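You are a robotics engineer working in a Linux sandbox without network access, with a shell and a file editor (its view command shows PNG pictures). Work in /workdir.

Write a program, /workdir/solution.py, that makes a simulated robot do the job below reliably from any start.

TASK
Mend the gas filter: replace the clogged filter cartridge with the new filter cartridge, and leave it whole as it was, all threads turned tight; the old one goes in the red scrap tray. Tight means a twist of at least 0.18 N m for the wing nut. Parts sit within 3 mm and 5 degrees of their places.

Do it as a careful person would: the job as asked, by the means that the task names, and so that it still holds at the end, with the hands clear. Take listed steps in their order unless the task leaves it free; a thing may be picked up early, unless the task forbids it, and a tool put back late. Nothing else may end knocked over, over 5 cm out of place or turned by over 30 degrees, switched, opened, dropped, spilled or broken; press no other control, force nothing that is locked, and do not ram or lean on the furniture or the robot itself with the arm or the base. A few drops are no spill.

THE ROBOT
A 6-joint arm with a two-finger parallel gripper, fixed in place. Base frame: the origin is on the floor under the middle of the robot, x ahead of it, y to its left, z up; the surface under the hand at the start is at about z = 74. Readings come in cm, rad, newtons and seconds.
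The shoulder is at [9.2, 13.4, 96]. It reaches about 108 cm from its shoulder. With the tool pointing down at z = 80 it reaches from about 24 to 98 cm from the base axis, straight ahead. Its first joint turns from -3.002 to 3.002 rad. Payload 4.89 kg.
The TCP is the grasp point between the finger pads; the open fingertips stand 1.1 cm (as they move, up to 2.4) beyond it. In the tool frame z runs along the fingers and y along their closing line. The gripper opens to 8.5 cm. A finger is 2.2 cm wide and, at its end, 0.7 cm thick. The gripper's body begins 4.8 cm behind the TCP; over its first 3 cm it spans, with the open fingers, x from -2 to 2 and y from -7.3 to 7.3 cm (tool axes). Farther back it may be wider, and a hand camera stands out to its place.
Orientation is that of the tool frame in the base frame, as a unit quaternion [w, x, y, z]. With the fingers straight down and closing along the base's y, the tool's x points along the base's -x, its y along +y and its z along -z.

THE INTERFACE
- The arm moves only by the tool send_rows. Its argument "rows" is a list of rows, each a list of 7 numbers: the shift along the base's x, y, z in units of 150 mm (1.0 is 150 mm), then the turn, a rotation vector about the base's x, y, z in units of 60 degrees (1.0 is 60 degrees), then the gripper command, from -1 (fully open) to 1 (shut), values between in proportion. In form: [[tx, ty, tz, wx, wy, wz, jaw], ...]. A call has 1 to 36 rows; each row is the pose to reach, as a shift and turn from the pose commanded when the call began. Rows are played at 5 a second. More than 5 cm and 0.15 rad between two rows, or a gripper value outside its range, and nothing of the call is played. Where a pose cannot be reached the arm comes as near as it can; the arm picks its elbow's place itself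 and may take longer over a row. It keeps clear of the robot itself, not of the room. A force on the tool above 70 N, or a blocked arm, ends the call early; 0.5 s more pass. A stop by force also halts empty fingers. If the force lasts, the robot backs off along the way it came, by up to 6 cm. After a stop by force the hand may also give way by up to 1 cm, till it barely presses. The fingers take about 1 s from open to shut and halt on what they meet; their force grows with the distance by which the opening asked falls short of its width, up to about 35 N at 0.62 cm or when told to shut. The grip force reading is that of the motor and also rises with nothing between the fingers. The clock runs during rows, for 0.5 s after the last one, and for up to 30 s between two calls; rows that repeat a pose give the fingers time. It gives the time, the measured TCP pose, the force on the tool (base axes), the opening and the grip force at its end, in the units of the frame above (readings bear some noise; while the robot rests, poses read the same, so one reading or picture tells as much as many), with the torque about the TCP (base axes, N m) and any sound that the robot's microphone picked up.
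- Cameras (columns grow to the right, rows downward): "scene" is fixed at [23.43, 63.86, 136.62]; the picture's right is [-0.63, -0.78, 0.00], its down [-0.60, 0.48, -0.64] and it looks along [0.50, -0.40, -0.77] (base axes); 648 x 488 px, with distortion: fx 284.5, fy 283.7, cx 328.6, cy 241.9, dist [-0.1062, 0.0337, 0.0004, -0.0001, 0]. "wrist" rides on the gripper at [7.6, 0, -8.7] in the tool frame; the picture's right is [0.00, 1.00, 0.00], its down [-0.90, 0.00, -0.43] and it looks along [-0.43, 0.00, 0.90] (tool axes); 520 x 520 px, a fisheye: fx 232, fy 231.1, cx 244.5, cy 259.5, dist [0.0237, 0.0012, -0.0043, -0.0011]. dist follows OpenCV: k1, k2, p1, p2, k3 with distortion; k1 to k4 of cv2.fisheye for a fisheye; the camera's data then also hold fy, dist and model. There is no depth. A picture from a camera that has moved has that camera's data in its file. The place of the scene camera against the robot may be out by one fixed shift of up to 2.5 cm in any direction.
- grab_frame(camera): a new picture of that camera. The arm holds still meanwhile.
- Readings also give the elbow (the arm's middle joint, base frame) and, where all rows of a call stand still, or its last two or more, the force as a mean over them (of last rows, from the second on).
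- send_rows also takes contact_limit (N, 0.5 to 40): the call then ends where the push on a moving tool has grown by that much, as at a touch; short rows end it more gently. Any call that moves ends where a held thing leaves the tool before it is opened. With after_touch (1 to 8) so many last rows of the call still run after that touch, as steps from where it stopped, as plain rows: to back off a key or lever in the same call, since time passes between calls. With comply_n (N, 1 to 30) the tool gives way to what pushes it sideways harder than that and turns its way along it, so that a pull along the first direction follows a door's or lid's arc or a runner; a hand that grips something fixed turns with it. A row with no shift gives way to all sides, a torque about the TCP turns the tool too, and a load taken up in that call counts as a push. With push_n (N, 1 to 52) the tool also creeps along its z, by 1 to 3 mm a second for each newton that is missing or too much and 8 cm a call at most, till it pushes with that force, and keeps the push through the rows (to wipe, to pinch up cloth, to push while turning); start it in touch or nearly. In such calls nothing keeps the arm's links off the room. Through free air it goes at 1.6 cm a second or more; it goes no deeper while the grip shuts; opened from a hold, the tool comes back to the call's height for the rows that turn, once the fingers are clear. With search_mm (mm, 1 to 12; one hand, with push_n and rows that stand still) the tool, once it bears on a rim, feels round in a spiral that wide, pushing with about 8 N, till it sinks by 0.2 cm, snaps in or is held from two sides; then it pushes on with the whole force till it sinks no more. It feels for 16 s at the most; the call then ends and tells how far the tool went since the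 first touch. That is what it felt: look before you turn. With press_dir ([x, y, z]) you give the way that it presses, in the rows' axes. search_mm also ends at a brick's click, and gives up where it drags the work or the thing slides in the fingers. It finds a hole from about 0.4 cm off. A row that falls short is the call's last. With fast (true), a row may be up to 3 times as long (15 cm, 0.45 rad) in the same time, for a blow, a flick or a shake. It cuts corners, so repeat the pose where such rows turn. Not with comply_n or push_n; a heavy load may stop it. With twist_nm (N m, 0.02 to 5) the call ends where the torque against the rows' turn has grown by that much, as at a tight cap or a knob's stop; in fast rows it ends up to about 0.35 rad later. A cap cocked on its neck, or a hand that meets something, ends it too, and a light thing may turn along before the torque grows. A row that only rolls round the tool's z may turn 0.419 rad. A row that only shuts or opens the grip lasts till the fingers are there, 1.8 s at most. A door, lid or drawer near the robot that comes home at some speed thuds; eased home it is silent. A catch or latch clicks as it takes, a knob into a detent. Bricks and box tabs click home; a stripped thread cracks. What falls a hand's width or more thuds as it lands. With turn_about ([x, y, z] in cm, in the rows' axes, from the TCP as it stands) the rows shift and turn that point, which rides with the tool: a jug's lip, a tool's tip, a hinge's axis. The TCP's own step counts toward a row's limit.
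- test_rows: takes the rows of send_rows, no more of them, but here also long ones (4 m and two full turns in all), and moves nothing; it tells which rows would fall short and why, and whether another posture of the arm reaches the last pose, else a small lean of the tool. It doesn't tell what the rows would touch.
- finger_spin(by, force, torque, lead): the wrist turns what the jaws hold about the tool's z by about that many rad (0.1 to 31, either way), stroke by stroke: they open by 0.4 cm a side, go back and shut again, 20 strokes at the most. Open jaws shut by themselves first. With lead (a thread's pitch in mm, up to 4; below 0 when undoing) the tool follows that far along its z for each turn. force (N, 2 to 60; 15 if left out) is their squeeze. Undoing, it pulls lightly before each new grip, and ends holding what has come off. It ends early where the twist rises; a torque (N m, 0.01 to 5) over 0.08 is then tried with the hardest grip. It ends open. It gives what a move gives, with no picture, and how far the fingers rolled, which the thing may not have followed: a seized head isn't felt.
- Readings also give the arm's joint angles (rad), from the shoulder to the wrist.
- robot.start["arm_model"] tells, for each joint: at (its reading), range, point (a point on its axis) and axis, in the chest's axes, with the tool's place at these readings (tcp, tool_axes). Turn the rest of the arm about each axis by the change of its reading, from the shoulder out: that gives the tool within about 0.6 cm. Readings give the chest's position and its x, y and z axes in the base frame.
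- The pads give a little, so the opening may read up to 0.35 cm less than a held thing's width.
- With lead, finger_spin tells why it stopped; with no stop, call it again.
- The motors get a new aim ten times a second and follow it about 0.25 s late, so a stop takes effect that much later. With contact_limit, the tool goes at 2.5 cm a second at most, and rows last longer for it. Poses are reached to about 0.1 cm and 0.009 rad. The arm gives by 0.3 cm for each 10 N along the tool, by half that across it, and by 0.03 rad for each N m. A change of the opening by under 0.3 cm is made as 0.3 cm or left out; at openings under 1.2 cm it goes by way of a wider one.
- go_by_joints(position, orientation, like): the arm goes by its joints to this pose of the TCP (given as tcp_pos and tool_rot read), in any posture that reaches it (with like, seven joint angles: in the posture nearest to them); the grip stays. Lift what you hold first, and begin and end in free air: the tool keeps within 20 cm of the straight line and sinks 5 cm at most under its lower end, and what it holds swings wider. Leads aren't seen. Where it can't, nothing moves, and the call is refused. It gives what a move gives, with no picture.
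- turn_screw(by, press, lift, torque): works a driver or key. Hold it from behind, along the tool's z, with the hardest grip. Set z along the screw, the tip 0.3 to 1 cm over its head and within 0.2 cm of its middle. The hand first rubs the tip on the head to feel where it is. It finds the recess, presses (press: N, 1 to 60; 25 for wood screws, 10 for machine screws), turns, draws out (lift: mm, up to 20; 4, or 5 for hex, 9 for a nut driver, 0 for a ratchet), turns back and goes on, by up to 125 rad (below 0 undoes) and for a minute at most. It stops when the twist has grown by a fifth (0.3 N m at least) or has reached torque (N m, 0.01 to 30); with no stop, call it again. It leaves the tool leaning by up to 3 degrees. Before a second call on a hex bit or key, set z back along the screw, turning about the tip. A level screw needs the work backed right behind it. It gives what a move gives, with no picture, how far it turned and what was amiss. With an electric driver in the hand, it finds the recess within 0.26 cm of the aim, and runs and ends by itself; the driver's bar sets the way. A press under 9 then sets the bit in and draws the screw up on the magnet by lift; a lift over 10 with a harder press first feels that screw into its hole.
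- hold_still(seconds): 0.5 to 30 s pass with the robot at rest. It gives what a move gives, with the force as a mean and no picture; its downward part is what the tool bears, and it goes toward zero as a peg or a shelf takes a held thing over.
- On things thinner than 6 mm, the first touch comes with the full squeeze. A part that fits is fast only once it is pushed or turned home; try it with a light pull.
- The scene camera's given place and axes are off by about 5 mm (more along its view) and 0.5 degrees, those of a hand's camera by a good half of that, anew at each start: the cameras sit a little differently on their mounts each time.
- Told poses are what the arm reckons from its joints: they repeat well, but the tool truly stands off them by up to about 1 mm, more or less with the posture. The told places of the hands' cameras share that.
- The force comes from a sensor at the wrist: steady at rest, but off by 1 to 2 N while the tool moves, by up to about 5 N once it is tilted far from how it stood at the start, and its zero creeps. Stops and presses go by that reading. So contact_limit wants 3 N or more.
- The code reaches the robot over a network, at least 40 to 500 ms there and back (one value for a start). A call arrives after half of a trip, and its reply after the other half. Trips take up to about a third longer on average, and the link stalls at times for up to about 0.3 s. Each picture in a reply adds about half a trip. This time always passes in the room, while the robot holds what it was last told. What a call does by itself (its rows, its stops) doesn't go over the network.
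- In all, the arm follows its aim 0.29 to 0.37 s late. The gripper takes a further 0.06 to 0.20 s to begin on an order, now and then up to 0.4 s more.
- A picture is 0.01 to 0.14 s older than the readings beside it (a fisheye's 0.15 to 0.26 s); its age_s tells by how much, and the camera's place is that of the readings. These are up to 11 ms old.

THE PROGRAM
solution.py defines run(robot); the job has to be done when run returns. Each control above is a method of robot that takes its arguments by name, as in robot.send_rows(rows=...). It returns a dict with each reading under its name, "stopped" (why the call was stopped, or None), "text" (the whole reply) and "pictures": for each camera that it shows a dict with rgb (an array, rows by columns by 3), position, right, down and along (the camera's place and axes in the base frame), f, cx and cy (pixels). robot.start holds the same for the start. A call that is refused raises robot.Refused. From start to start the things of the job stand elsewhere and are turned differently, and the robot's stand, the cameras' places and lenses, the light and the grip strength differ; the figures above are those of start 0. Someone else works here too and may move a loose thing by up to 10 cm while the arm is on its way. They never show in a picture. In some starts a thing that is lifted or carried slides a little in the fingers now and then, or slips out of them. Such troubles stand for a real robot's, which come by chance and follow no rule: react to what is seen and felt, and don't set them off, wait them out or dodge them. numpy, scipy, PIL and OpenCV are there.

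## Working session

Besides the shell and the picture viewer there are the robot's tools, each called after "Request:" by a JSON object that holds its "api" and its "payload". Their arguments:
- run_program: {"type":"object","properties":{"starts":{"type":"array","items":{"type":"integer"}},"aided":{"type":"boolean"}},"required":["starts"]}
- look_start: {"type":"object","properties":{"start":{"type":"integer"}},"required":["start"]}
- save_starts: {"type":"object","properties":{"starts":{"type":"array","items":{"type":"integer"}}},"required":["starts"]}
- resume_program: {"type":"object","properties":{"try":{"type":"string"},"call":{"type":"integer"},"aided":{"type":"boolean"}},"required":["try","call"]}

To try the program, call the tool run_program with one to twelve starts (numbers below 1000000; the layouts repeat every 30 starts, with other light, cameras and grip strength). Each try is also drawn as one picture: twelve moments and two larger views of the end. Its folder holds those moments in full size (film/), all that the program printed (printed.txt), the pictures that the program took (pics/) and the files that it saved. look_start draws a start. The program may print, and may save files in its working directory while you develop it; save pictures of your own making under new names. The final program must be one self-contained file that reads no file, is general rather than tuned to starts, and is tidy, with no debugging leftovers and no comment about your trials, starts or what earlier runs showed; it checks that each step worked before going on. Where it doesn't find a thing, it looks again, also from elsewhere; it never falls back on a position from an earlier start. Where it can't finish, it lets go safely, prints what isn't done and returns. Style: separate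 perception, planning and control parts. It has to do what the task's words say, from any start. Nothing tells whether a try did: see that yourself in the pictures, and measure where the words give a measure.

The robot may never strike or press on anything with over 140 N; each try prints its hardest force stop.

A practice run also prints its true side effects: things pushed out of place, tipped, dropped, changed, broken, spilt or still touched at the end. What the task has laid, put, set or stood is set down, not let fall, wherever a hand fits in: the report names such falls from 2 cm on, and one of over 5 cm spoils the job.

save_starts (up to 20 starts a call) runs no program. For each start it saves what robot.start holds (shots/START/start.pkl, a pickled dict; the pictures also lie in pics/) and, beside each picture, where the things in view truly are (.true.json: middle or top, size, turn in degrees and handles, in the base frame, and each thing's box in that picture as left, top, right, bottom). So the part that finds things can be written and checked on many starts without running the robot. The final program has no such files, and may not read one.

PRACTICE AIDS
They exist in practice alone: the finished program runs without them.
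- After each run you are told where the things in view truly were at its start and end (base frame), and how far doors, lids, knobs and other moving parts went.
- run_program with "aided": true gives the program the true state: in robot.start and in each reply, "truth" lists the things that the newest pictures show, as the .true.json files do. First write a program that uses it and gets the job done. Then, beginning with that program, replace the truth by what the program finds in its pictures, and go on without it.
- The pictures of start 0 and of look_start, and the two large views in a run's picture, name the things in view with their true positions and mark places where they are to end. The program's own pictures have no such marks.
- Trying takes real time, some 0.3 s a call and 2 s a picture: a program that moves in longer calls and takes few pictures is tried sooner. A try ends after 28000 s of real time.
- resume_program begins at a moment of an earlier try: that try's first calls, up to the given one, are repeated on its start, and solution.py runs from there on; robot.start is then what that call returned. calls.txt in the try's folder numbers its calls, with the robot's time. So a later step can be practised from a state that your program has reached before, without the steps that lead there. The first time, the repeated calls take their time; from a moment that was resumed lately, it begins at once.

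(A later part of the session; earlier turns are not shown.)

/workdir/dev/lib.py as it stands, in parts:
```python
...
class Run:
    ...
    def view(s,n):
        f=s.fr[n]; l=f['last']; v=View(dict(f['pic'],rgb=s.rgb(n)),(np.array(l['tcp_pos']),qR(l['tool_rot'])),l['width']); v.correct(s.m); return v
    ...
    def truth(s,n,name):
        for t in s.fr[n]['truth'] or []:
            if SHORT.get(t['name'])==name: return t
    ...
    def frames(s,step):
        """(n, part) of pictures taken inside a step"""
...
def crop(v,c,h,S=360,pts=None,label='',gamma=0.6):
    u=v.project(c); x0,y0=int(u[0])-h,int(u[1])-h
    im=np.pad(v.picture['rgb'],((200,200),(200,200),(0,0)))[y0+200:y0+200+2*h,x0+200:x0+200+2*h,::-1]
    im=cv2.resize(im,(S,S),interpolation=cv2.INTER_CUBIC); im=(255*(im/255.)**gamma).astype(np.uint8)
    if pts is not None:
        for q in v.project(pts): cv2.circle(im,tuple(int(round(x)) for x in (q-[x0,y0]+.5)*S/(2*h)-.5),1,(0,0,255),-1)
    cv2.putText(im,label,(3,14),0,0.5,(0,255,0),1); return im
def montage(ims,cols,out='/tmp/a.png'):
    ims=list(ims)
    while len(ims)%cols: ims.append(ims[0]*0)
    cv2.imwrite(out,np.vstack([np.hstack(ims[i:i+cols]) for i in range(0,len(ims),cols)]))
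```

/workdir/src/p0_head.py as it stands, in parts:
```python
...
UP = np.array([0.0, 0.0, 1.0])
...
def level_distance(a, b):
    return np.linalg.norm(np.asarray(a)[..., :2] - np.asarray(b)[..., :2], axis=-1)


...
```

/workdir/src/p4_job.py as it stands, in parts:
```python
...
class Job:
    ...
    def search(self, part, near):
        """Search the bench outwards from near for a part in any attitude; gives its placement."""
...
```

```bash
cd /workdir && for f in dev/logger.py dev/inject.py dev/cfg.py dev/ed.py dev/ev.py dev/lg.sh dev/fe.py dev/lib.py dev/sv.py; do echo "## $f"; cat $f; done; ls runs | tail -20
```

```text
## dev/logger.py


# ---- practice only ----
import pickle as _pk, time as _tm, traceback as _tb
_LOG=open('log.txt','w'); _DEPTH=[0]; _FRAMES=[]; _N=[0]; _CLK=[0.0]
def _w(*a): _LOG.write('%4d %5.1f '%(_N[0],_CLK[0])+'  '*_DEPTH[0]+' '.join(map(str,a))+'\n'); _LOG.flush()
def _f(x):
    if isinstance(x,Part): return x.name.split()[-1] if 'cartridge' not in x.name else x.name.split()[0]
    if isinstance(x,Pose): return 'P(%s y%.0f l%.0f)'%(_f(x.pos),np.degrees(x.yaw),np.degrees(x.lean))
    if isinstance(x,Placement): return 'Pl(%s w%.0f%s)'%(_f(x.foot),np.degrees(x.wings),'' if x.axis[2]>0.999 else ' t%.0f h%.0f'%(np.degrees(x.tilt),np.degrees(direction(x.axis))))
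    if isinstance(x,Hold): return 'H(%s l%.1f w%.0f)'%(_f(x.inside.foot),np.degrees(x.lean),np.degrees(x.inside.wings))
    if isinstance(x,View): return 'V%s'%x.picture.get('n','')
    if isinstance(x,np.ndarray): return '['+' '.join('%.2f'%v for v in x)+']' if x.ndim==1 and x.size<9 else 'arr'
    if isinstance(x,(float,np.floating)): return '%.2f'%x
    if isinstance(x,(list,tuple)): return '('+','.join(_f(v) for v in x[:8])+')'
    if x is None or isinstance(x,(str,int,bool,np.bool_)): return str(x)[:70]
    return getattr(x,'__name__','.')
def _wrapm(cls,name):
    fn=getattr(cls,name)
    def g(self,*a,**k):
        _w('>',name,*map(_f,a)); _DEPTH[0]+=1
        try: r=fn(self,*a,**k)
        except BaseException as e: _DEPTH[0]-=1; _w('!',name,type(e).__name__,e); raise
        _DEPTH[0]-=1
        if r is not None or name in('take_hold','watch_hold','locate'): _w('<',name,_f(r if r is not None or name=='locate' else self.hold))
        return r
    g.__name__=name; setattr(cls,name,g)
def _wrapf(name):
    fn=globals()[name]
    def g(*a,**k):
        t=_tm.process_time(); r=fn(*a,**k); _w('=',name,*[_f(x) for x in a[:2] if isinstance(x,(Part,View)) or isinstance(x,list) and isinstance(x[0],View)],'->',_f(r),'%.1fs'%(_tm.process_time()-t)); return r
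    globals()[name]=g
for _n,_v in list(vars(Job).items()):
    if callable(_v) and _n not in('__init__','look','check_grip','steps','look_from','travel','rise','carry_over','look_round'): _wrapm(Job,_n)
for _n in('best_place','refine_standing','fit_height','find_valve_turn','likely_spots','fit_silhouette','calibrate','wing_angle','find_tray','find_leaflet','find_lying','fit_lying'):
    if _n in globals(): _wrapf(_n)
_wrapm(Scene,'righting_grip')
_JOB=[None]; _init=Job.__init__
def _i(self,r): _init(self,r); _JOB[0]=self
Job.__init__=_i
_SHORT={'wing nut':'nut','filter bowl':'bowl','swarf catcher ring':'ring','clogged filter cartridge':'clogged','new filter cartridge':'new','red scrap tray':'tray'}
class _Proxy:
    def __init__(s,r): s.r=r; s.start=r.start; s.Refused=r.Refused; s.last=r.start; s.seen={}
    def send_rows(s,**k):
        try: r=s.r.send_rows(**k)
        except s.Refused as e: _w('REFUSED',e); raise
        _N[0]+=1; _CLK[0]=r['clock']; s.last=r
        j=r['joint angles']; extra=[l for l in r['text'].split('\n') if 'sound' in l.lower() or 'hear' in l.lower()]
        _w('.',len(k['rows']),*[a[:7] for a in k if a!='rows'],r['tcp_pos'],'y%.0f'%np.degrees(j[0]-j[-1]),'F',r.get('mean force',r['force']),'T',r['ft_torque'][2],'w',r['width'],'g',r['gripper_force'],('STOP '+r['stopped'][:110]) if r['stopped'] else '',*extra)
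        if 'search_mm' in k: _w('TEXT',r['text'][:400].replace('\n',' | '))
        return r
    def grab_frame(s,**k):
        r=s.r.grab_frame(**k); _N[0]+=1; p=r['pictures'][k['camera']]; p['n']=_N[0]
        q={a:b for a,b in p.items() if a!='rgb'}
        _FRAMES.append(dict(n=_N[0],cam=k['camera'],pic=q,png=cv2.imencode('.png',p['rgb'])[1],mount=_JOB[0].mount_error.copy(),filter=_JOB[0].scene.filter,hold=None if _JOB[0].hold is None else dict(part=_f(_JOB[0].hold.part),foot=_JOB[0].hold.inside.foot,lean=_JOB[0].hold.lean,axes=_JOB[0].hold.inside.axes),known=None if _JOB[0].scene.filter is None else [x.astype(np.float32) for x in _JOB[0].scene.pieces()],sight=_JOB[0].sight_error,truth=r.get('truth'),last={a:b for a,b in s.last.items() if a not in('pictures','truth')}))
        ch=[]
        for t in r.get('truth') or []:
            if t['name'] in _SHORT:
                v='%s%s y%.0f t%.0f'%(_SHORT[t['name']],t['centre'],t['yaw'],t['tilt'])
                if s.seen.get(t['name'])!=v: ch.append(v)
                s.seen[t['name']]=v
        _w('PIC',*ch)
        return r
    def __getattr__(s,n):
        f=getattr(s.r,n)
        def g(**k):
            r=f(**k); _N[0]+=1; _w('.',n,r.get('text','')[:200].replace('\n',' | ')); return r
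        return g
_run=run
def run(robot):
    try: _run(_Proxy(robot))
    except Exception: _w(_tb.format_exc()); print('CRASH',_tb.format_exc()[-300:])
    finally: _pk.dump(_FRAMES,open('frames.pkl','wb'))
## dev/inject.py

# ---- practice only: drops made on purpose to exercise the recovery ----
_rng=np.random.default_rng(int(abs(hash(round(_tm.time(),3)))%100000)); _send=_Proxy.send_rows; _state=dict(left=dict(_DROPS),fetch=False)
_fetch=Job.fetch
def _ff(self,*a):
    _state['fetch']=True
    try: return _fetch(self,*a)
    finally: _state['fetch']=False
Job.fetch=_ff
def _inj(s,**k):
    job=_JOB[0]; h=job and job.hold; rows=k['rows']
    if h and not _state['fetch'] and _state['left'].get(_f(h.part),0)>0 and h.part not in job.scene.stack and h.part not in job.scene.loose and len(rows)>3 and 'twist_nm' not in k and 'push_n' not in k:
        end=np.array(rows[-1][:3])*15
        if end[2]>-0.3 or 'contact_limit' not in k:
            if _rng.random()<(_P if np.hypot(*end[:2])>3 else _P/4):
                _state['left'][_f(h.part)]-=1; i=_rng.integers(0,max(1,len(rows)-2)); jaw=max(-1,rows[0][6]-0.5)
                rows=[r[:6]+[jaw if n>=i else r[6]] for n,r in enumerate(rows[:i+2])]; _w('INJECT')
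                r=dict(_send(s,rows=rows)); r['stopped']='injected'; return r
    return _send(s,**k)
_Proxy.send_rows=_inj
_steps=Job.steps
Job.steps=lambda self:_steps(self)[:_UPTO]
## dev/cfg.py

_DROPS=dict(nut=0); _P=0.95; _UPTO=3
_park=Job.park; _cnt=[7]
def _pp(self):
    if not _state['fetch'] and _cnt[0]>0:
        _cnt[0]-=1; sp=self.scene.parking_spot(); self.hold=replace(self.hold,lean=-0.9); self.sight_error=None
        self.carry_over(sp,8,self.scene.shape.bearing(sp)+_rng.uniform(-1.5,1.5)); self.arm.move(self.arm.pose.shifted(-_rng.uniform(0,5)*UP),rest=2); _w('INJECT'); self.arm.set_opening(5.0); raise PartLost
    return _park(self)
Job.park=_pp
## dev/ed.py
H,V,P,C,J=['/workdir/src/'+x for x in ('p0_head.py','p1_perc.py','p2_plan.py','p3_ctrl.py','p4_job.py')]
def sub(p,a,b):
    t=open(p).read(); assert t.count(a)==1,(t.count(a),a); open(p,'w').write(t.replace(a,b))
def cut(p,a,b,new):
    t=open(p).read(); i=t.index(a); j=t.index(b,i+1) if b else len(t); open(p,'w').write(t[:i]+new+t[j:])
## dev/ev.py
from lib import *
for d in sorted(glob.glob('/workdir/runs/%s_*'%sys.argv[1]),key=lambda x:int(x.split('start')[1])):
    R=Run(d.split('/')[-1]); out=[]; part=''
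    for l in R.log:
        w=l.split()
        if len(w)<3: continue
        if '> transfer' in l: part=w[4]; dest=w[5]
        if 'left the tool' in l: out.append('%s SLIP %s/%s'%(w[0],part,dest[-4:]))
        elif 'INJECT' in l: out.append('%s INJ %s'%(w[0],part))
        elif '> let_go' in l: out.append('%s letgo'%w[0])
        elif 'TEXT' in l: out.append('%s feel'%w[0])
        elif '< find_on_post' in l: out.append('onpost')
        elif '< search' in l:
            n=max(k for k in R.fr if k<=int(w[0])); t=R.truth(n,part or 'new'); e=re.search(r'\[(.*?)\] w(\S+?)( t(\d+))?[ )]',l)
            out.append('found[t%s/%s r%.0f z%.1f]'%(e.group(4) or 0,t and t['tilt'],level_distance(t['centre'],R.filter) if t else -1,t['centre'][2]-74 if t else -1))
        elif '> fetch' in l: out.append('fetch')
        elif '< is_seated False' in l or 'tray False' in l or '< start_nut False' in l or '_down False' in l or '< stand_on False' in l or 'round False' in l: out.append('%s %s=F'%(w[0],w[3]))
        elif 'REFUSED' in l or 'Traceback' in l or 'JobError' in l and '! transfer' not in l or 'STOP' in l and ('blocked' in l or 'short' in l or 'above 70' in l): out.append(' '.join(w[:1]+w[2:])[:70])
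    print(R.start,':',' '.join(out[:int(sys.argv[2]) if len(sys.argv)>2 else 30]),'|',R.log[-2].split()[:2],open(d+'/printed.txt').read()[:22].strip())
## dev/lg.sh
#!/bin/bash
# lg.sh run from to [all]
f=/workdir/runs/$1/log.txt
awk -v a=$2 -v b=$3 '$1>=a && $1<=b' $f | if [ -z "$4" ]; then grep -v '^ *[0-9]* *[0-9.]* *\. .*[0-9] *$' | grep -v 'turn_nut\|regrip_nut\|nut_is_thr\|> watch_hold\|> locate\|< locate\|PIC$'; else cat; fi | sed 's/  */ /g; s/ [0-9.]*s$//; s/, / /g' | cut -c1-170
## dev/fe.py
from lib import *
ims=[]
for d in sorted(glob.glob('/workdir/runs/%s_*'%sys.argv[1]),key=lambda x:int(x.split('start')[1])):
    R=Run(d.split('/')[-1]); L=R.log
    for i,l in enumerate(L):
        if '> fetch' not in l: continue
        w=l.split(); n0=int(w[0]); p=w[4]; t0=R.truth(n0,p)
        if t0 is None or (t0['tilt']<5 and len(sys.argv)<3): continue
        e=re.search(r'P\(\[(.*?)\] y(\S+) l(\S+?)\),(\S+?),H\(.*? l(\S+) ',L[i+2])
        if not e: print(R.start,n0,'no grip'); continue
        j=next(k for k in range(i,len(L)) if '< park' in L[k] or '! fetch' in L[k]); seg=L[i:j]; pics=[int(x.split()[0]) for x in seg if 'PIC' in x]
        mv=[x for x in seg if re.match(r'\s*\d+\s+\S+\s+\. ',x)]; get=lambda n:[x for x in mv if int(x.split()[0])==n][0]
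        o='%d/%d %s t%d l%s>%s'%(R.start,n0,p,t0['tilt'],e.group(3),e.group(5)[:-2])
        if pics:
            b=R.fr[pics[0]]['last']; z=float(re.search(r', (\S+?)\]',get(pics[0]-2).split('[')[1].split(',',1)[1]).group(1)); o+=' dz%.2f F%.0f'%(z-float(e.group(1).split()[2]),b.get('mean force',b['force'])[2])
            for n in pics[:2]:
                t=R.truth(n,p); o+=' | w%.2f t%s'%(R.fr[n]['last']['width'],t and t['tilt'])
            if t0: c=(np.array(t0['centre'])-R.pose(pics[0]).pos)@R.pose(pics[0]).axes; o+=' c%s'%c.round(1)
        lo=[x.split()[-1] for x in seg if '< lower_onto' in x]; nx=[n for n in sorted(R.fr) if n>int(L[j].split()[0])]
        t1=R.truth(nx[0],p) if nx else None; o+=' low%s => %s'%(lo,t1 and t1['tilt']); print(o)
        if pics and t1 and t1['tilt']>5: ims+=[crop(R.view(n),R.pose(n).pos+2*R.pose(n).axes[:,2],70,300,None,'%d/%d'%(R.start,n)) for n in pics[:2]]
if ims: montage(ims[:18],6)
## dev/lib.py
import pickle,glob,json,time,sys,os
for _f in sorted(glob.glob('/workdir/src/p*.py')): exec(compile(open(_f).read(),_f,'exec'))
def load(f): return pickle.load(open(f,'rb'))
def qR(q): return Rotation.from_quat([q[1],q[2],q[3],q[0]]).as_matrix()
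def oldview(f):
    d=load(f); l=d['last']; return View(d['pic'],(np.array(l['tcp_pos']),qR(l['tool_rot'])),l['width'])
def truths(s):
    th={}
    for c in ('scene','wrist'):
        for t in json.load(open(f'/workdir/shots/{s%30}/pics/000_{c}.true.json'))['things']: th[t['name']]=t
    return th
def showcol(v):
    return np.clip(v.colours@np.array([[200,80,0],[160,160,160],[0,220,255],[0,0,255]]),0,255).astype(np.uint8)
import re
SHORT={'wing nut':'nut','filter bowl':'bowl','swarf catcher ring':'ring','clogged filter cartridge':'clogged','new filter cartridge':'new','red scrap tray':'tray'}
PARTS={'nut':NUT,'bowl':BOWL,'ring':RING,'clogged':OLD_CARTRIDGE,'new':NEW_CARTRIDGE}
class Run:
    def __init__(s,name):
        s.name=name; s.dir='/workdir/runs/'+name; s.fr={f['n']:f for f in load(s.dir+'/frames.pkl')}; s.log=open(s.dir+'/log.txt').read().split('\n'); s.m=np.zeros(3); s.start=int(name.split('start')[1])
        last=s.fr[max(s.fr)]
        if 'mount' in last: s.m=last['mount'][:3]; s.filter=last['filter']
        if len(last['mount'])==6 and os.path.exists('/workdir/dev/cal.pkl'): s.m,s.filter=load('/workdir/dev/cal.pkl')[name]
    def rgb(s,n):
        if 'png' in s.fr[n]: return cv2.imdecode(s.fr[n]['png'],1)
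        return cv2.imread(sorted(glob.glob(s.dir+'/pics/*.png'))[2+sorted(s.fr).index(n)])[:,:,::-1]
    def view(s,n):
        f=s.fr[n]; l=f['last']; v=View(dict(f['pic'],rgb=s.rgb(n)),(np.array(l['tcp_pos']),qR(l['tool_rot'])),l['width']); v.correct(s.m); return v
    def pose(s,n):
        a=Arm.__new__(Arm); a.reading=s.fr[n]['last']; return a.measured
    def truth(s,n,name):
        for t in s.fr[n]['truth'] or []:
            if SHORT.get(t['name'])==name: return t
    def foot(s,n,name):
        t=s.truth(n,name); return None if t is None else np.array(t['centre'])-UP*(1.1 if name=='nut' else PARTS[name].height/2)
    def frames(s,step):
        """(n, part) of pictures taken inside a step"""
        out=[]; part=None; stack=[]
        for l in s.log:
            w=l.split()
            if len(w)<3 or not w[0].isdigit(): continue
            depth=(len(l[11:])-len(l[11:].lstrip()))//2
            if w[2]=='>':
                stack=stack[:depth]+[w[3]]
                if len(w)>4 and w[4] in PARTS: part=w[4]
            if w[2]=='PIC' and depth and stack[depth-1]==step: out.append((int(w[0]),part))
        return out
def crop(v,c,h,S=360,pts=None,label='',gamma=0.6):
    u=v.project(c); x0,y0=int(u[0])-h,int(u[1])-h
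    im=np.pad(v.picture['rgb'],((200,200),(200,200),(0,0)))[y0+200:y0+200+2*h,x0+200:x0+200+2*h,::-1]
    im=cv2.resize(im,(S,S),interpolation=cv2.INTER_CUBIC); im=(255*(im/255.)**gamma).astype(np.uint8)
    if pts is not None:
        for q in v.project(pts): cv2.circle(im,tuple(int(round(x)) for x in (q-[x0,y0]+.5)*S/(2*h)-.5),1,(0,0,255),-1)
    cv2.putText(im,label,(3,14),0,0.5,(0,255,0),1); return im
def montage(ims,cols,out='/tmp/a.png'):
    ims=list(ims)
    while len(ims)%cols: ims.append(ims[0]*0)
    cv2.imwrite(out,np.vstack([np.hstack(ims[i:i+cols]) for i in range(0,len(ims),cols)]))
## dev/sv.py
from lib import *
# sv.py run x y reach part frames...
R=Run(sys.argv[1]); c=np.array([float(sys.argv[2]),float(sys.argv[3]),74.]); reach=float(sys.argv[4]); P=PARTS[sys.argv[5]]; ns=list(map(int,sys.argv[6:])); ims=[];ev=[]
for n in ns:
    v=R.view(n); T=TopView(v,c+0.8*P.radius*UP,reach,reach/240,[k.astype(float) for k in R.fr[n]['known']])
    im=sample(v.picture['rgb'][:,:,::-1].copy(),v.project(T.grid)); ims.append((255*(im/255.)**0.7).astype(np.uint8))
    ev.append(np.repeat((127+127*T.evidence).astype(np.uint8)[...,None],3,2))
print(R.truth(ns[0],sys.argv[5])); montage(ims+ev,len(ns))
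015_start25
015_start34
015_start36
015_start37
015_start39
015_start40
015_start5
015_start8
016_start1
016_start11
016_start14
016_start17
016_start21
016_start3
017_start1
017_start14
017_start17
017_start21
017_start3
017_start4
```

```bash
cd /workdir && python dev/ev.py 017 | cut -c1-600 | head -80
```

```text
1 : 107 INJ nut 108 letgo found[t177/180 r20 z1.1] fetch 128 letgo found[t91/90 r26 z0.9] fetch found[t0/0 r12 z1.1] 180 INJ nut 181 letgo found[t175/180 r19 z1.1] fetch found[t115/119 r12 z0.7] fetch found[t0/0 r12 z1.1] 258 INJ nut 259 letgo found[t114/119 r11 z0.7] fetch found[t114/119 r12 z0.7] fetch found[t116/119 r12 z0.7] fetch found[t119/119 r12 z0.7] fetch found[t116/119 r12 z0.7] fetch found[t114/119 r12 z0.7] fetch found[t113/119 r12 z0.7] | ['851', '2080.9'] Stopped: the wing nut
3 : 107 INJ nut 108 letgo found[t0/0 r18 z1.1] 136 INJ nut 137 letgo found[t0/0 r12 z1.1] 164 INJ nut 165 letgo found[t170/180 r19 z1.1] fetch found[t111/119 r12 z0.7] fetch 211 SLIP nut/_pp 211 letgo found[t114/119 r12 z0.7] fetch found[t0/0 r12 z1.1] 263 INJ nut 264 letgo found[t116/119 r14 z0.7] fetch 285 SLIP nut/_pp 285 letgo found[t89/90 r15 z0.9] fetch 309 SLIP nut/_pp 309 letgo found[t117/119 r8 z0.7] fetch 333 SLIP nut/_pp | ['815', '1933.6'] Stopped: the wing nut
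4 : 114 INJ nut 115 letgo found[t117/119 r18 z0.7] fetch found[t0/0 r13 z1.1] 160 descend_round=F 175 INJ nut 176 letgo found[t118/119 r20 z0.7] fetch found[t0/0 r13 z1.1] 229 INJ nut 230 letgo found[t0/0 r14 z1.1] 257 INJ nut 258 letgo found[t91/90 r19 z0.9] fetch found[t0/0 r12 z1.1] 375 INJ nut 376 letgo found[t0/0 r13 z1.1] 403 INJ nut 404 letgo found[t93/90 r9 z0.9] fetch found[t85/90 r12 z0.9] fetch 455 letgo found[t0/0 r15 z1.1] | ['677', '1560.3'] The filter is mended.
14 : 114 INJ nut 115 letgo found[t87/90 r14 z0.9] fetch 134 SLIP nut/_pp 135 letgo found[t114/119 r15 z0.7] fetch found[t0/0 r13 z1.1] 254 INJ nut 255 letgo found[t117/119 r17 z0.7] fetch found[t0/0 r12 z1.1] 373 INJ nut 374 letgo found[t116/119 r20 z0.7] fetch found[t0/0 r12 z1.1] 492 INJ nut 493 letgo found[t3/0 r15 z1.1] 521 INJ nut 522 letgo found[t88/90 r11 z0.9] fetch found[t0/0 r12 z1.1] 640 INJ nut 641 letgo found[t0/180 r11 z1.1] | ['981', '2209.0'] Stopped: there is no c
17 : 109 INJ nut 110 letgo found[t116/119 r12 z0.7] fetch found[t0/0 r13 z1.1] 162 INJ nut 163 letgo found[t0/0 r13 z1.1] 190 INJ nut 191 letgo found[t0/0 r11 z1.1] 218 INJ nut 219 letgo found[t114/119 r17 z0.7] fetch found[t0/0 r12 z1.1] 337 INJ nut 338 letgo found[t179/180 r20 z1.1] fetch found[t115/119 r12 z0.7] fetch 450 SLIP nut/_pp 450 letgo found[t117/119 r13 z0.7] fetch found[t0/0 r12 z1.1] 570 INJ nut 571 letgo found[t0/0 r13 z1.1] | ['962', '1962.0'] Stopped: the wing nut
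21 : 113 SLIP nut/_pp 113 letgo found[t176/180 r12 z1.1] fetch found[t114/119 r12 z0.7] fetch found[t0/0 r12 z1.1] 257 INJ nut 258 letgo found[t120/119 r17 z0.7] fetch 279 SLIP nut/_pp 279 letgo found[t0/0 r16 z1.1] 306 INJ nut 307 letgo found[t165/180 r18 z1.1] fetch found[t118/119 r12 z0.7] fetch found[t0/0 r12 z1.1] 450 INJ nut 451 letgo found[t176/180 r20 z1.1] fetch found[t0/0 r13 z1.1] 503 SLIP nut/_pp 503 INJ nut 504 letgo found[t77/180 r12 z1.1] | ['823', '1735.4'] The filter is mended.
```

```bash
cd /workdir && grep -n 'STOP' runs/017_start21/log.txt | grep -v 'contact\|touch\|twist\|left the tool' | cut -c1-220 | head; grep -n 'STOP' runs/017_start1/log.txt | sed 's/.*STOP//' | cut -c1-50 | sort | uniq -c | sort -rn | head; cat runs/017_start1/printed.txt; tail -12 runs/017_start14/log.txt | cut -c1-200
```

```text
761: 450 938.4   . 3 [48.1, 40.42, 83.26] y-0 F [-15.85, -2.1, 18.34] T 0.01 w 1.65 g 22.7 STOP stopped in row 3: the force on the tool passed its limit at 85 N (the readings are from after the stop); the c
1188: 698 1471.9   . 4 [47.86, 40.54, 83.13] y7 F [-16.3, -1.05, 27.82] T 0.0 w 1.65 g 23.3 STOP stopped in row 4: the force on the tool passed its limit at 91 N (the readings are from after the stop); the c
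     40  stopped in row 10: the force on the tool changed 
      8  stopped in row 9: the force on the tool changed b
      3  stopped in row 11: the force on the tool changed 
      1  stopped in row 7: the force on the tool changed b
      1  stopped in row 6: the force on the tool changed b
      1  stopped in row 3: the force on the tool passed it
Stopped: the wing nut could not be put in its place. Not done: take off the wing nut.
 976 2197.5       > watch_hold
 976 2197.5       < watch_hold H([0.00 0.02 2.60] l-51.6 w-22)
 976 2197.5       > lower_onto [47.15 55.20 74.00] 1.50
 977 2200.8         . 12 contact [47.26, 53.99, 77.88] y-94 F [1.7, -4.5, -2.1] T 0.2 w 1.67 g 30.6 
 978 2203.5         . 12 contact [47.31, 54.01, 76.53] y-94 F [0.6, -4.4, -2.6] T 0.05 w 1.67 g 30.1 STOP stopped in row 9: the force on the tool changed by as much as was asked; the commanded pose no
 978 2203.5       < lower_onto 0.10
 978 2203.5       > release
 979 2204.8         . 1 [47.31, 54.02, 76.53] y-94 F [0.71, -4.37, -2.57] T 0.09 w 2.28 g 0.0 
 980 2206.5         . 1 [47.3, 54.01, 76.53] y-95 F [0.56, -4.24, -2.32] T 0.1 w 5.6 g 0.1 
 981 2209.0         . 7 [47.26, 54.0, 83.59] y-95 F [0.38, -4.72, -2.81] T 0.02 w 5.6 g 0.1 
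 981 2209.0     < stand_on True
 981 2209.0   < park True
```

```bash
cd /workdir && dev/lg.sh 017_start21 444 452 a; echo; dev/lg.sh 017_start21 692 700 a; echo; grep -n 'passed it' runs/017_start1/log.txt | cut -c1-150; cat runs/017_start14/printed.txt;  grep -n 'JobError' runs/017_start14/log.txt | head -3
```

```text
 444 924.7 . 1 [47.08 39.75 76.61] y129 F [-1.3 -0.4 0.6] T 0.01 w 5.63 g 0.0 
 444 924.7 < descend_round True
 444 924.7 > take_hold nut Pl([47.07 39.74 73.99] w152)
 445 926.9 . 3 [47.08 39.74 76.62] y129 F [-1.41 -0.4 0.66] T 0.02 w 1.65 g 22.7 
 446 926.9 PIC nut[47.1 39.7 75.1] y-28 t0
 446 926.9 = refine_standing V446 nut -> ([47.05 39.71 73.99],0.90)
 446 926.9 = wing_angle (V446) -> (2.65,0.67)
 446 926.9 = fit_height (V446) nut -> ([47.05 39.71 73.95],0.88)
 446 926.9 < take_hold H([0.01 0.04 2.63] l0.1 w157)
 446 926.9 > lift 7.30
 447 931.4 . 15 contact [47.11 39.71 83.96] y129 F [-1.04 -0.53 0.06] T -0.01 w 1.65 g 23.0 
 447 931.4 > watch_hold
 448 931.4 PIC nut[47.2 39.7 82.4] y-28 t0
 448 931.4 = fit_height (V448) nut -> ([47.08 39.68 81.33],0.87)
 448 931.4 < watch_hold H([0.01 0.04 2.63] l0.1 w157)
 449 937.1 . 23 [48.69 40.14 84.51] y1 F [-1.6 -0.46 -1.07] T -0.1 w 1.65 g 22.6 
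 450 938.4 . 3 [48.1 40.42 83.26] y-0 F [-15.85 -2.1 18.34] T 0.01 w 1.65 g 22.7 STOP stopped in row 3: the force on the tool passed its limit at 85 N (the readings are f
 450 938.4 INJECT
 451 940.5 . 1 [48.32 40.27 82.8] y-0 F [-0.82 -0.38 -0.9] T -0.06 w 4.99 g 0.0 
 451 940.5 > let_go
 451 940.5 > release
 452 941.8 . 1 [48.32 40.27 82.8] y-0 F [-0.67 -0.53 -0.91] T -0.06 w 5.61 g 0.0 

 692 1460.0 . 1 [44.81 39.4 76.58] y-44 F [-0.7 0.1 1.1] T 0.01 w 5.61 g 0.0 
 692 1460.0 < descend_round True
 692 1460.0 > take_hold nut Pl([44.83 39.40 74.00] w160)
 693 1462.2 . 3 [44.81 39.4 76.58] y-44 F [-0.77 0.09 1.11] T 0.02 w 1.65 g 23.1 
 694 1462.2 PIC nut[44.9 39.4 75.1] y158 t0
 694 1462.2 = refine_standing V694 nut -> ([44.80 39.37 74.00],0.85)
 694 1462.2 = wing_angle (V694) -> (2.76,0.63)
 694 1462.2 = fit_height (V694) nut -> ([44.80 39.37 74.00],0.66)
 694 1462.2 < take_hold H([0.00 -0.03 2.58] l0.3 w-22)
 694 1462.2 > lift 7.30
 695 1466.6 . 15 contact [44.81 39.45 83.84] y-44 F [-0.81 -0.06 0.22] T -0.02 w 1.65 g 23.7 
 695 1466.6 > watch_hold
 696 1466.6 PIC nut[44.8 39.5 82.4] y158 t0
 696 1466.6 = fit_height (V696) nut -> ([44.80 39.42 81.30],0.61)
 696 1466.6 < watch_hold H([0.00 -0.03 2.58] l0.3 w-22)
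 697 1470.2 . 12 [48.59 40.35 84.39] y8 F [-1.32 0.01 -0.59] T 0.03 w 1.65 g 22.9 
 698 1471.9 . 4 [47.86 40.54 83.13] y7 F [-16.3 -1.05 27.82] T 0.0 w 1.65 g 23.3 STOP stopped in row 4: the force on the tool passed its limit at 91 N (the readings are f
 698 1471.9 INJECT
 699 1473.5 . 1 [48.15 40.45 82.55] y7 F [-1.46 0.61 0.72] T 0.03 w 4.99 g 0.2 
 699 1473.5 > let_go
 699 1473.5 > release
 700 1474.7 . 1 [48.1 40.49 82.55] y7 F [-0.76 0.27 -0.43] T 0.03 w 5.61 g 0.1 

203: 107 224.9   . 4 [58.67, -14.73, 83.36] y0 F [-2.8, -2.8, 4.5] T -0.35 w 1.64 g 28.1 STOP stopped in row 3: the force on the tool passed its limit
Stopped: there is no clear way for the hand. Not done: take off the wing nut.
1514: 975 2193.1 ! transfer JobError there is no clear way for the hand
1515: 975 2193.1 > give_up (JobError,PartLost,Refused)
```

```bash
cd /workdir && grep -n 'PIC.*bowl' runs/017_start17/log.txt | cut -c1-150 | head -12; echo; dev/lg.sh 017_start14 955 976 | tail -30; echo; dev/lg.sh 017_start1 255 345 | grep 'righting\|search\|lower_onto\|fit_sil'
```

```text
7:   3   4.7   PIC new[63.3, 40.8, 76.2] y-59 t0 bowl[54.5, 45.0, 81.3] y-90 t0 nut[54.5, 45.0, 85.4] y-90 t0 tray[47.9, 18.4, 75.5] y-51 t0
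202: 107 187.5         PIC bowl[54.5, 45.0, 81.4] y-90 t0 nut[54.5, 45.0, 87.8] y-89 t0
620: 343 655.5       PIC bowl[54.6, 45.0, 81.4] y-91 t0 nut[34.0, 45.1, 75.1] y2 t180
960: 576 1137.9       PIC bowl[54.3, 45.2, 81.8] y-97 t6 nut[41.3, 43.7, 75.1] y37 t0

 964 2169.7 = likely_spots (V960,V962,V964) nut -> ([47.15 54.60 74.00],[61.15 34.00 74.00])
 964 2169.7 < search Pl([47.11 54.60 74.00] w177)
 964 2169.7 > pick_from_bench nut
 967 2177.9 = best_place (V967) -> ([46.96 54.62 74.00],0.73)
 967 2177.9 > confirm nut V967 [46.96 54.62 74.00]
 967 2177.9 = refine_standing V967 nut -> ([47.05 54.59 74.00],0.91)
 967 2177.9 = wing_angle (V967) -> (3.11,0.81)
 967 2177.9 < confirm Pl([47.05 54.59 74.00] w178)
 967 2177.9 > descend_round nut Pl([47.05 54.59 74.00] w178)
 970 2184.4 > confirm nut V970 [47.05 54.59 74.00]
 970 2184.4 = refine_standing V970 nut -> ([47.10 54.58 74.00],0.85)
 970 2184.4 = wing_angle (V970) -> (3.11,0.70)
 970 2184.4 < confirm Pl([47.10 54.58 74.00] w178)
 971 2186.0 < descend_round True
 971 2186.0 > take_hold nut Pl([47.10 54.58 74.00] w178)
 973 2188.3 PIC nut[47.0 54.6 75.1] y178 t0
 973 2188.3 = refine_standing V973 nut -> ([47.09 54.60 74.00],0.93)
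 973 2188.3 = wing_angle (V973) -> (3.11,0.61)
 973 2188.3 = fit_height (V973) nut -> ([47.09 54.60 73.96],0.71)
 973 2188.3 < take_hold H([0.00 0.02 2.60] l-0.1 w-22)
 973 2188.3 > lift 7.30
 975 2193.1 PIC nut[47.1 54.6 82.3] y178 t0
 975 2193.1 = fit_height (V975) nut -> ([47.14 54.59 81.21],0.67)
 975 2193.1 < watch_hold H([0.00 0.02 2.60] l-0.1 w-22)
 975 2193.1 ! transfer JobError there is no clear way for the hand
 975 2193.1 > give_up (JobError,PartLost,Refused)
 975 2193.1 > park
 976 2197.5 > stand_on [47.15 55.20 74.00]
 976 2197.5 < watch_hold H([0.00 0.02 2.60] l-51.6 w-22)
 976 2197.5 > lower_onto [47.15 55.20 74.00] 1.50

 262 589.1 > search nut [57.98 -13.87 81.65]
 274 616.4 = fit_silhouette (V270,V272,V274) nut -> (Pl([57.38 -16.77 75.25] w107 t114 h17),0.89)
 274 616.4 < search Pl([57.38 -16.77 75.25] w107 t114 h17)
 274 616.4 > righting_grip nut Pl([57.38 -16.77 75.25] w107 t114 h17) (P([49.39 -17.52 76.79] y17 l25),P([46.52 -27.12 76.52] y75 l20),P([50.72 -15.54 76.48] y-78 l25),P(
 274 616.4 < righting_grip (P([58.85 -16.31 76.14] y17 l0),5.60,H([1.54 -0.00 0.89] l0.0 w90))
 282 638.7 > lower_onto [57.50 -14.90 74.00] 1.50
 284 645.0 < lower_onto 0.04
 287 650.6 > search nut [57.50 -14.90 74.00]
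 299 678.2 = fit_silhouette (V295,V297,V299) nut -> (Pl([56.54 -15.25 75.26] w107 t114 h17),0.91)
 299 678.2 < search Pl([56.54 -15.25 75.26] w107 t114 h17)
 299 678.2 > righting_grip nut Pl([56.54 -15.25 75.26] w107 t114 h17) (P([49.39 -17.52 76.79] y17 l25),P([46.52 -27.12 76.52] y75 l20),P([50.72 -15.54 76.48] y-78 l25),P(
 299 678.2 < righting_grip (P([57.91 -14.82 76.35] y-163 l-15),5.61,H([-1.67 -0.00 0.69] l-15.0 w-89))
 308 705.8 > lower_onto [57.50 -14.90 74.00] 1.50
 310 712.0 < lower_onto 0.04
 313 717.3 > search nut [57.50 -14.90 74.00]
 325 743.9 = fit_silhouette (V321,V323,V325) nut -> (Pl([56.64 -15.15 75.31] w106 t116 h16),0.91)
 325 743.9 < search Pl([56.64 -15.15 75.31] w106 t116 h16)
 325 743.9 > righting_grip nut Pl([56.64 -15.15 75.31] w106 t116 h16) (P([49.39 -17.52 76.79] y17 l25),P([46.52 -27.12 76.52] y75 l20),P([50.72 -15.54 76.48] y-78 l25),P(
 325 743.9 < righting_grip (P([58.09 -14.73 76.18] y16 l0),5.61,H([1.51 0.00 0.86] l0.0 w90))
 333 768.2 > lower_onto [57.50 -14.90 74.00] 1.50
 335 774.5 < lower_onto 0.08
 338 780.1 > search nut [57.50 -14.90 74.00]
```

```bash
cd /workdir && dev/lg.sh 017_start17 566 571 a | grep '\. \|INJ'; echo; dev/lg.sh 017_start17 344 566 a | awk '{for(i=1;i<=NF;i++) if($i=="F"){gsub(/[\[\]]/,"",$(i+1));gsub(/[\[\]]/,"",$(i+2));gsub(/[\[\]]/,"",$(i+3)); if(($(i+1))^2+($(i+2))^2+($(i+3))^2>64) print}}' | head
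```

```text
 567 1123.4 . 15 contact [42.31 45.56 83.91] y-21 F [-0.53 -0.39 -0.46] T -0.04 w 1.63 g 37.5 
 569 1126.7 . 12 [43.38 45.27 84.42] y24 F [1.3 1.14 -0.37] T 0.04 w 1.63 g 37.8 
 570 1128.2 . 4 [43.31 45.37 80.44] y24 F [-1.11 4.94 1.61] T 0.36 w 1.63 g 37.5 
 570 1128.2 INJECT
 571 1130.2 . 1 [43.32 45.37 80.41] y24 F [1.58 1.11 -0.5] T 0.01 w 4.96 g 0.0 
```

```bash
cd /workdir && ls runs | sed 's/_.*//' | uniq -c | tr '\n' ' '; for r in 011 012 013 014 015; do echo "== $r"; python dev/ev.py $r 2>&1 | cut -c1-330; done
```

```text
      1 002       1 004       1 005       1 006       1 007       1 008       1 009       1 010      12 011       6 012       4 013      12 014      12 015       6 016       6 017 == 011
Traceback (most recent call last):
  File "/workdir/dev/ev.py", line 3, in <module>
    R=Run(d.split('/')[-1]); out=[]; part=''
  File "/workdir/dev/lib.py", line 19, in __init__
    s.name=name; s.dir='/workdir/runs/'+name; s.fr={f['n']:f for f in load(s.dir+'/frames.pkl')}; s.log=open(s.dir+'/log.txt').read().split('\n'); s.m=np.zeros(3); s.start=int(name.split('start')[1])
                                                                      ~~~~^^^^^^^^^^^^^^^^^^^^^
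  File "/workdir/dev/lib.py", line 3, in load
    def load(f): return pickle.load(open(f,'rb'))
                                    ~~~~^^^^^^^^
FileNotFoundError: [Errno 2] No such file or directory: '/workdir/runs/011_start2/frames.pkl'
== 012
Traceback (most recent call last):
  File "/workdir/dev/ev.py", line 3, in <module>
    R=Run(d.split('/')[-1]); out=[]; part=''
  File "/workdir/dev/lib.py", line 19, in __init__
    s.name=name; s.dir='/workdir/runs/'+name; s.fr={f['n']:f for f in load(s.dir+'/frames.pkl')}; s.log=open(s.dir+'/log.txt').read().split('\n'); s.m=np.zeros(3); s.start=int(name.split('start')[1])
                                                                      ~~~~^^^^^^^^^^^^^^^^^^^^^
  File "/workdir/dev/lib.py", line 3, in load
    def load(f): return pickle.load(open(f,'rb'))
                                    ~~~~^^^^^^^^
FileNotFoundError: [Errno 2] No such file or directory: '/workdir/runs/012_start0/frames.pkl'
== 013
Traceback (most recent call last):
  File "/workdir/dev/ev.py", line 3, in <module>
    R=Run(d.split('/')[-1]); out=[]; part=''
  File "/workdir/dev/lib.py", line 22, in __init__
    if len(last['mount'])==6 and os.path.exists('/workdir/dev/cal.pkl'): s.m,s.filter=load('/workdir/dev/cal.pkl')[name]
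           ~~~~^^^^^^^^^
KeyError: 'mount'
== 014
0 : 113 SLIP nut/park 193 feel 213 feel 234 feel | ['344', '672.3'] The filter is mended.
1 : 175 feel 195 feel | ['330', '731.6'] The filter is mended.
2 : 193 SLIP ring/post | ['220', '490.0'] Stopped: the swarf cat
3 : 175 feel 195 feel 216 feel | ['330', '721.3'] The filter is mended.
5 : 175 feel 195 feel 216 feel 230 SLIP nut/_nut 369 ! start_nut JobError the wing nut does not catch its thread | ['369', '753.7'] Stopped: the wing nut
8 : 186 feel 207 feel found[t0/0 r15 z1.1] | ['329', '752.3'] The filter is mended.
11 : 121 SLIP bowl/park found[t0/0 r16 z3.0] found[t0/0 r16 z3.0] 146 SLIP bowl/park 185 SLIP clogged/tray 218 feel 238 feel 248 descend_round=F found[t0/0 r15 z3.0] 271 feel 273 feel 281 feel 283 feel 291 feel 293 feel 301 feel 303 feel 311 feel 313 feel 316 ! put_on_post JobError the filter bowl does not go onto the post | ['3
14 : 175 feel 195 feel | ['343', '705.5'] The filter is mended.
17 : 179 feel 199 feel 220 feel | ['332', '634.0'] The filter is mended.
21 : 124 SLIP bowl/park 147 SLIP ring/park 201 feel | ['348', '670.2'] The filter is mended.
23 : 111 SLIP nut/park 117 ! pick_from_bench JobError the wing nut cannot be reached | ['117', '202.0'] Stopped: the wing nut
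25 : 173 SLIP new/post 195 feel 205 descend_round=F 241 feel 257 SLIP nut/_nut 260 ! pick_from_bench JobError the wing nut cannot be reached | ['260', '549.0'] Stopped: the wing nut
== 015
0 : 113 SLIP nut/park 113 letgo found[t0/0 r11 z1.1] | ['368', '698.6'] The filter is mended.
2 : 178 feel | ['329', '738.4'] The filter is mended.
5 : 216 feel | ['326', '646.3'] The filter is mended.
8 : 157 descend_round=F 163 descend_round=F 169 descend_round=F 175 descend_round=F 176 letgo 197 ! search JobError the new filter cartridge was not found 197 ! recover JobError the new filter cartridge was not found 197 > give_up (JobError,PartLost,Refused) 197 letgo | ['200', '447.0'] Stopped: the new filte
11 : 108 SLIP nut/park 108 letgo found[t86/90 r9 z0.9] fetch 209 feel 248 feel 262 descend_round=F 268 descend_round=F 269 letgo found[t88/90 r11 z0.9] fetch 287 SLIP nut/_nut 287 letgo found[t91/90 r10 z0.9] fetch | ['425', '854.0'] The filter is mended.
23 : 137 SLIP ring/park 137 letgo found[t0/0 r16 z0.5] | ['351', '635.9'] The filter is mended.
25 : 139 SLIP ring/park 139 letgo found[t0/0 r15 z0.5] 187 ! pick_from_bench JobError there is no clear way for the hand 187 > give_up (JobError,PartLost,Refused) 187 letgo | ['190', '404.4'] Stopped: there is no c
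34 :  | ['326', '648.6'] The filter is mended.
36 :  | ['323', '595.3'] The filter is mended.
37 : 137 SLIP ring/park 137 letgo onpost | ['340', '650.4'] The filter is mended.
39 : 186 SLIP ring/post 186 letgo found[t0/0 r11 z0.5] fetch 245 feel | ['362', '755.4'] The filter is mended.
40 : 195 feel 216 feel | ['332', '636.0'] The filter is mended.
```

```bash
cd /workdir/dev && python - <<'E'
from lib import *
ims=[]
for name in ('015_start37','015_start2','015_start40'):
    R=Run(name); fs=R.frames('measure_filter')
    for n,_ in fs[:3]:
        ims.append(crop(R.view(n),R.filter+6*UP,130,330,None,'%d/%d'%(R.start,n)))
    n=[n for n,p in R.frames('is_seated') if p in('ring',)][0]; ims.append(crop(R.view(n),R.filter+6*UP,130,330,None,'%d/%d'%(R.start,n)))
montage(ims,4)
E
```

```text
(no output)
```

View /tmp/a.png

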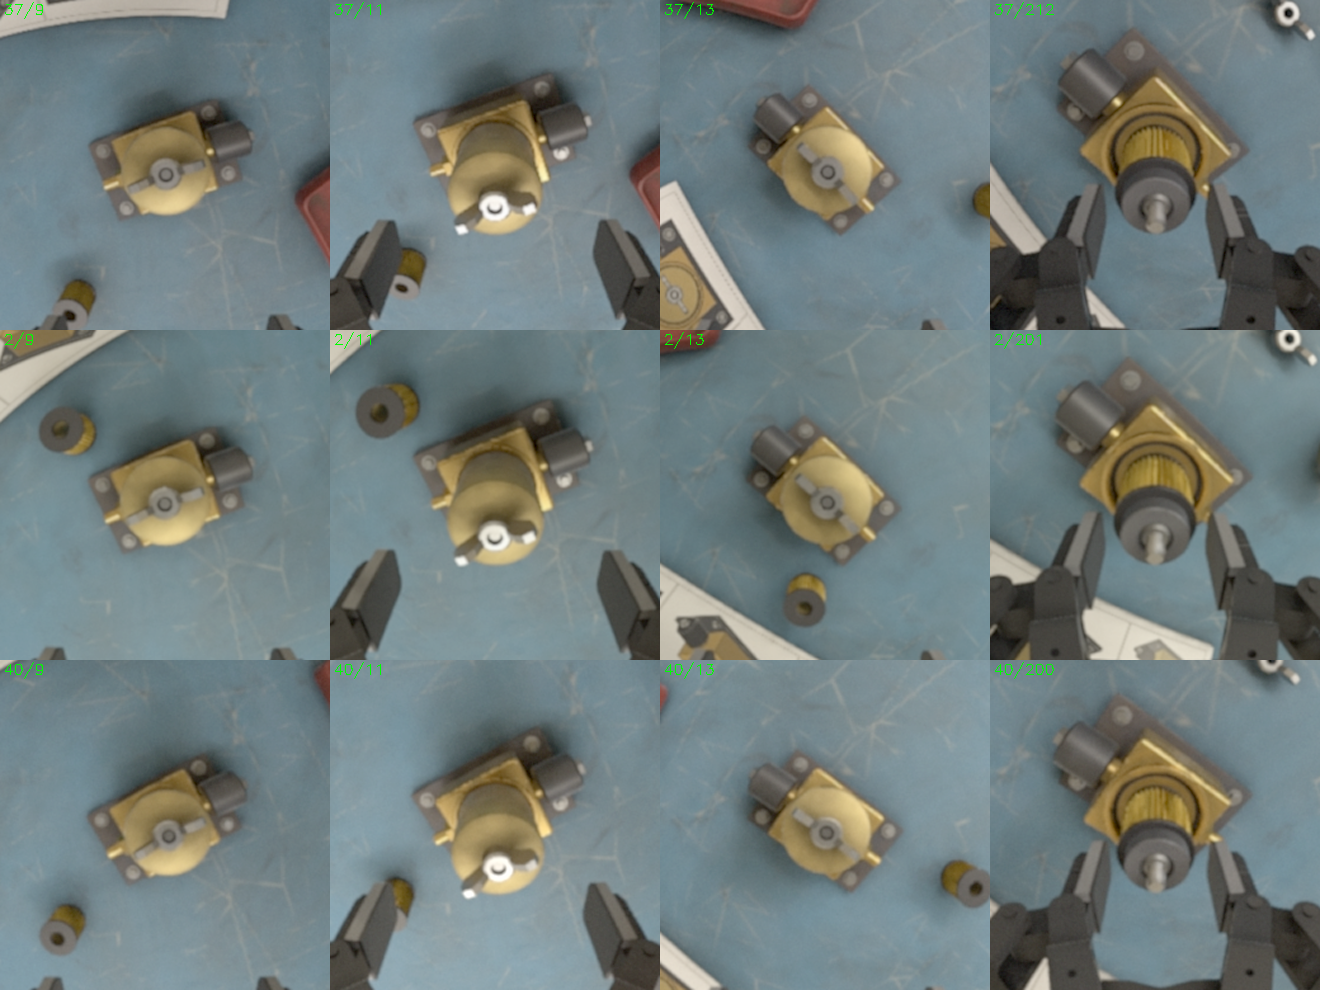

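```bash
cd /workdir/dev && python - <<'E'
from lib import *
for d in sorted(glob.glob('/workdir/runs/01[45]_*')):
    R=Run(d.split('/')[-1]); part=''; prev=None
    for l in R.log:
        w=l.split()
        if len(w)<3: continue
        if '> transfer' in l or '> pick_from' in l or '> take_off' in l: part=w[4] if len(w)>4 else part
        m=re.search(r'\. (\d+) .*?\[(\S+), (\S+), (\S+)\]',l)
        if m:
            p=np.array(list(map(float,m.groups()[1:])))
            if 'left the tool' in l:
                n=min(k for k in R.fr if k>int(w[0]))
                nn=[k for k in sorted(R.fr) if k>=n and R.truth(k,part)][:1]; t=R.truth(nn[0],part) if nn else None
                print(R.name,w[0],part,'rows',m.group(1),re.search(r'row \d+',l).group(0),'from r%.1f z%.1f'%(level_distance(prev,R.filter),prev[2]-74),'to r%.1f z%.1f'%(level_distance(p,R.filter),p[2]-74),'=>',t and 'r%.1f z%.1f t%d'%(level_distance(t['centre'],R.filter),t['centre'][2]-74,t['tilt']))
            prev=p
E
```

```text
014_start0 113 nut rows 14 row 7 from r0.0 z15.3 to r9.9 z15.3 => r9.8 z1.1 t0
014_start11 121 bowl rows 14 row 12 from r0.0 z17.2 to r15.6 z12.1 => r15.7 z3.0 t0
014_start11 146 bowl rows 15 row 15 from r15.8 z4.6 to r15.8 z11.9 => r15.7 z3.0 t0
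014_start11 185 clogged rows 16 row 9 from r0.1 z8.1 to r0.1 z13.2 => r0.1 z6.6 t0Traceback (most recent call last):
  File "<stdin>", line 12, in <module>
ValueError: min() iterable argument is empty
```

```bash
cd /workdir/dev && cat > slips.py <<'E'
from lib import *
for d in sorted(glob.glob('/workdir/runs/%s_*'%sys.argv[1])):
    R=Run(d.split('/')[-1]); part=''; prev=None; inj=False
    for l in R.log:
        w=l.split()
        if len(w)<3: continue
        if '> transfer' in l or '> pick_from' in l or '> take_off' in l: part=w[4] if len(w)>4 else part
        if 'INJECT' in l: inj=True
        m=re.search(r'\. (\d+) .*?\[(\S+), (\S+), (\S+)\]',l)
        if m:
            p=np.array(list(map(float,m.groups()[1:])))
            if 'left the tool' in l or inj:
                nn=[k for k in sorted(R.fr) if k>int(w[0]) and R.truth(k,part)][:1]; t=R.truth(nn[0],part) if nn else None
                print(R.name,w[0],'INJ' if inj else 'SLIP',part,'r%.1f z%.1f'%(level_distance(prev,R.filter),prev[2]-74),'> r%.1f z%.1f'%(level_distance(p,R.filter),p[2]-74),'=>',t and 'r%.1f z%.1f t%d'%(level_distance(t['centre'],R.filter),t['centre'][2]-74,t['tilt']))
            prev=p; inj=False
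E
python slips.py '01[45]'
```

```text
014_start0 113 SLIP nut r0.0 z15.3 > r9.9 z15.3 => r9.8 z1.1 t0
014_start11 121 SLIP bowl r0.0 z17.2 > r15.6 z12.1 => r15.7 z3.0 t0
014_start11 146 SLIP bowl r15.8 z4.6 > r15.8 z11.9 => r15.7 z3.0 t0
014_start11 185 SLIP clogged r0.1 z8.1 > r0.1 z13.2 => r0.1 z6.6 t0
014_start2 193 SLIP ring r15.6 z9.7 > r1.3 z15.2 => None
014_start21 124 SLIP bowl r0.0 z8.9 > r0.0 z17.2 => r0.1 z8.2 t1
014_start21 147 SLIP ring r0.0 z15.2 > r15.4 z15.3 => r11.2 z0.5 t0
014_start23 111 SLIP nut r0.0 z15.2 > r11.4 z15.3 => r5.3 z0.8 t104
014_start25 173 SLIP new r25.1 z11.2 > r24.3 z16.5 => r25.6 z2.2 t0
014_start25 257 SLIP nut r15.5 z9.8 > r2.2 z15.3 => None
014_start5 230 SLIP nut r15.3 z2.6 > r15.3 z7.2 => r17.3 z0.9 t90
015_start0 113 SLIP nut r0.0 z15.3 > r12.2 z12.4 => r11.0 z1.1 t0
015_start11 108 SLIP nut r0.0 z15.3 > r11.3 z15.3 => r8.6 z0.9 t90
015_start11 287 SLIP nut r11.3 z2.7 > r11.3 z2.7 => r10.3 z0.9 t90
015_start23 137 SLIP ring r0.0 z15.1 > r19.8 z15.1 => r16.5 z0.5 t0
015_start25 139 SLIP ring r0.0 z15.1 > r15.2 z9.8 => r15.3 z0.5 t0
015_start37 137 SLIP ring r0.1 z11.2 > r0.1 z14.6 => r0.0 z9.3 t0
015_start39 186 SLIP ring r21.6 z9.7 > r13.8 z15.1 => r11.2 z0.5 t0
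```

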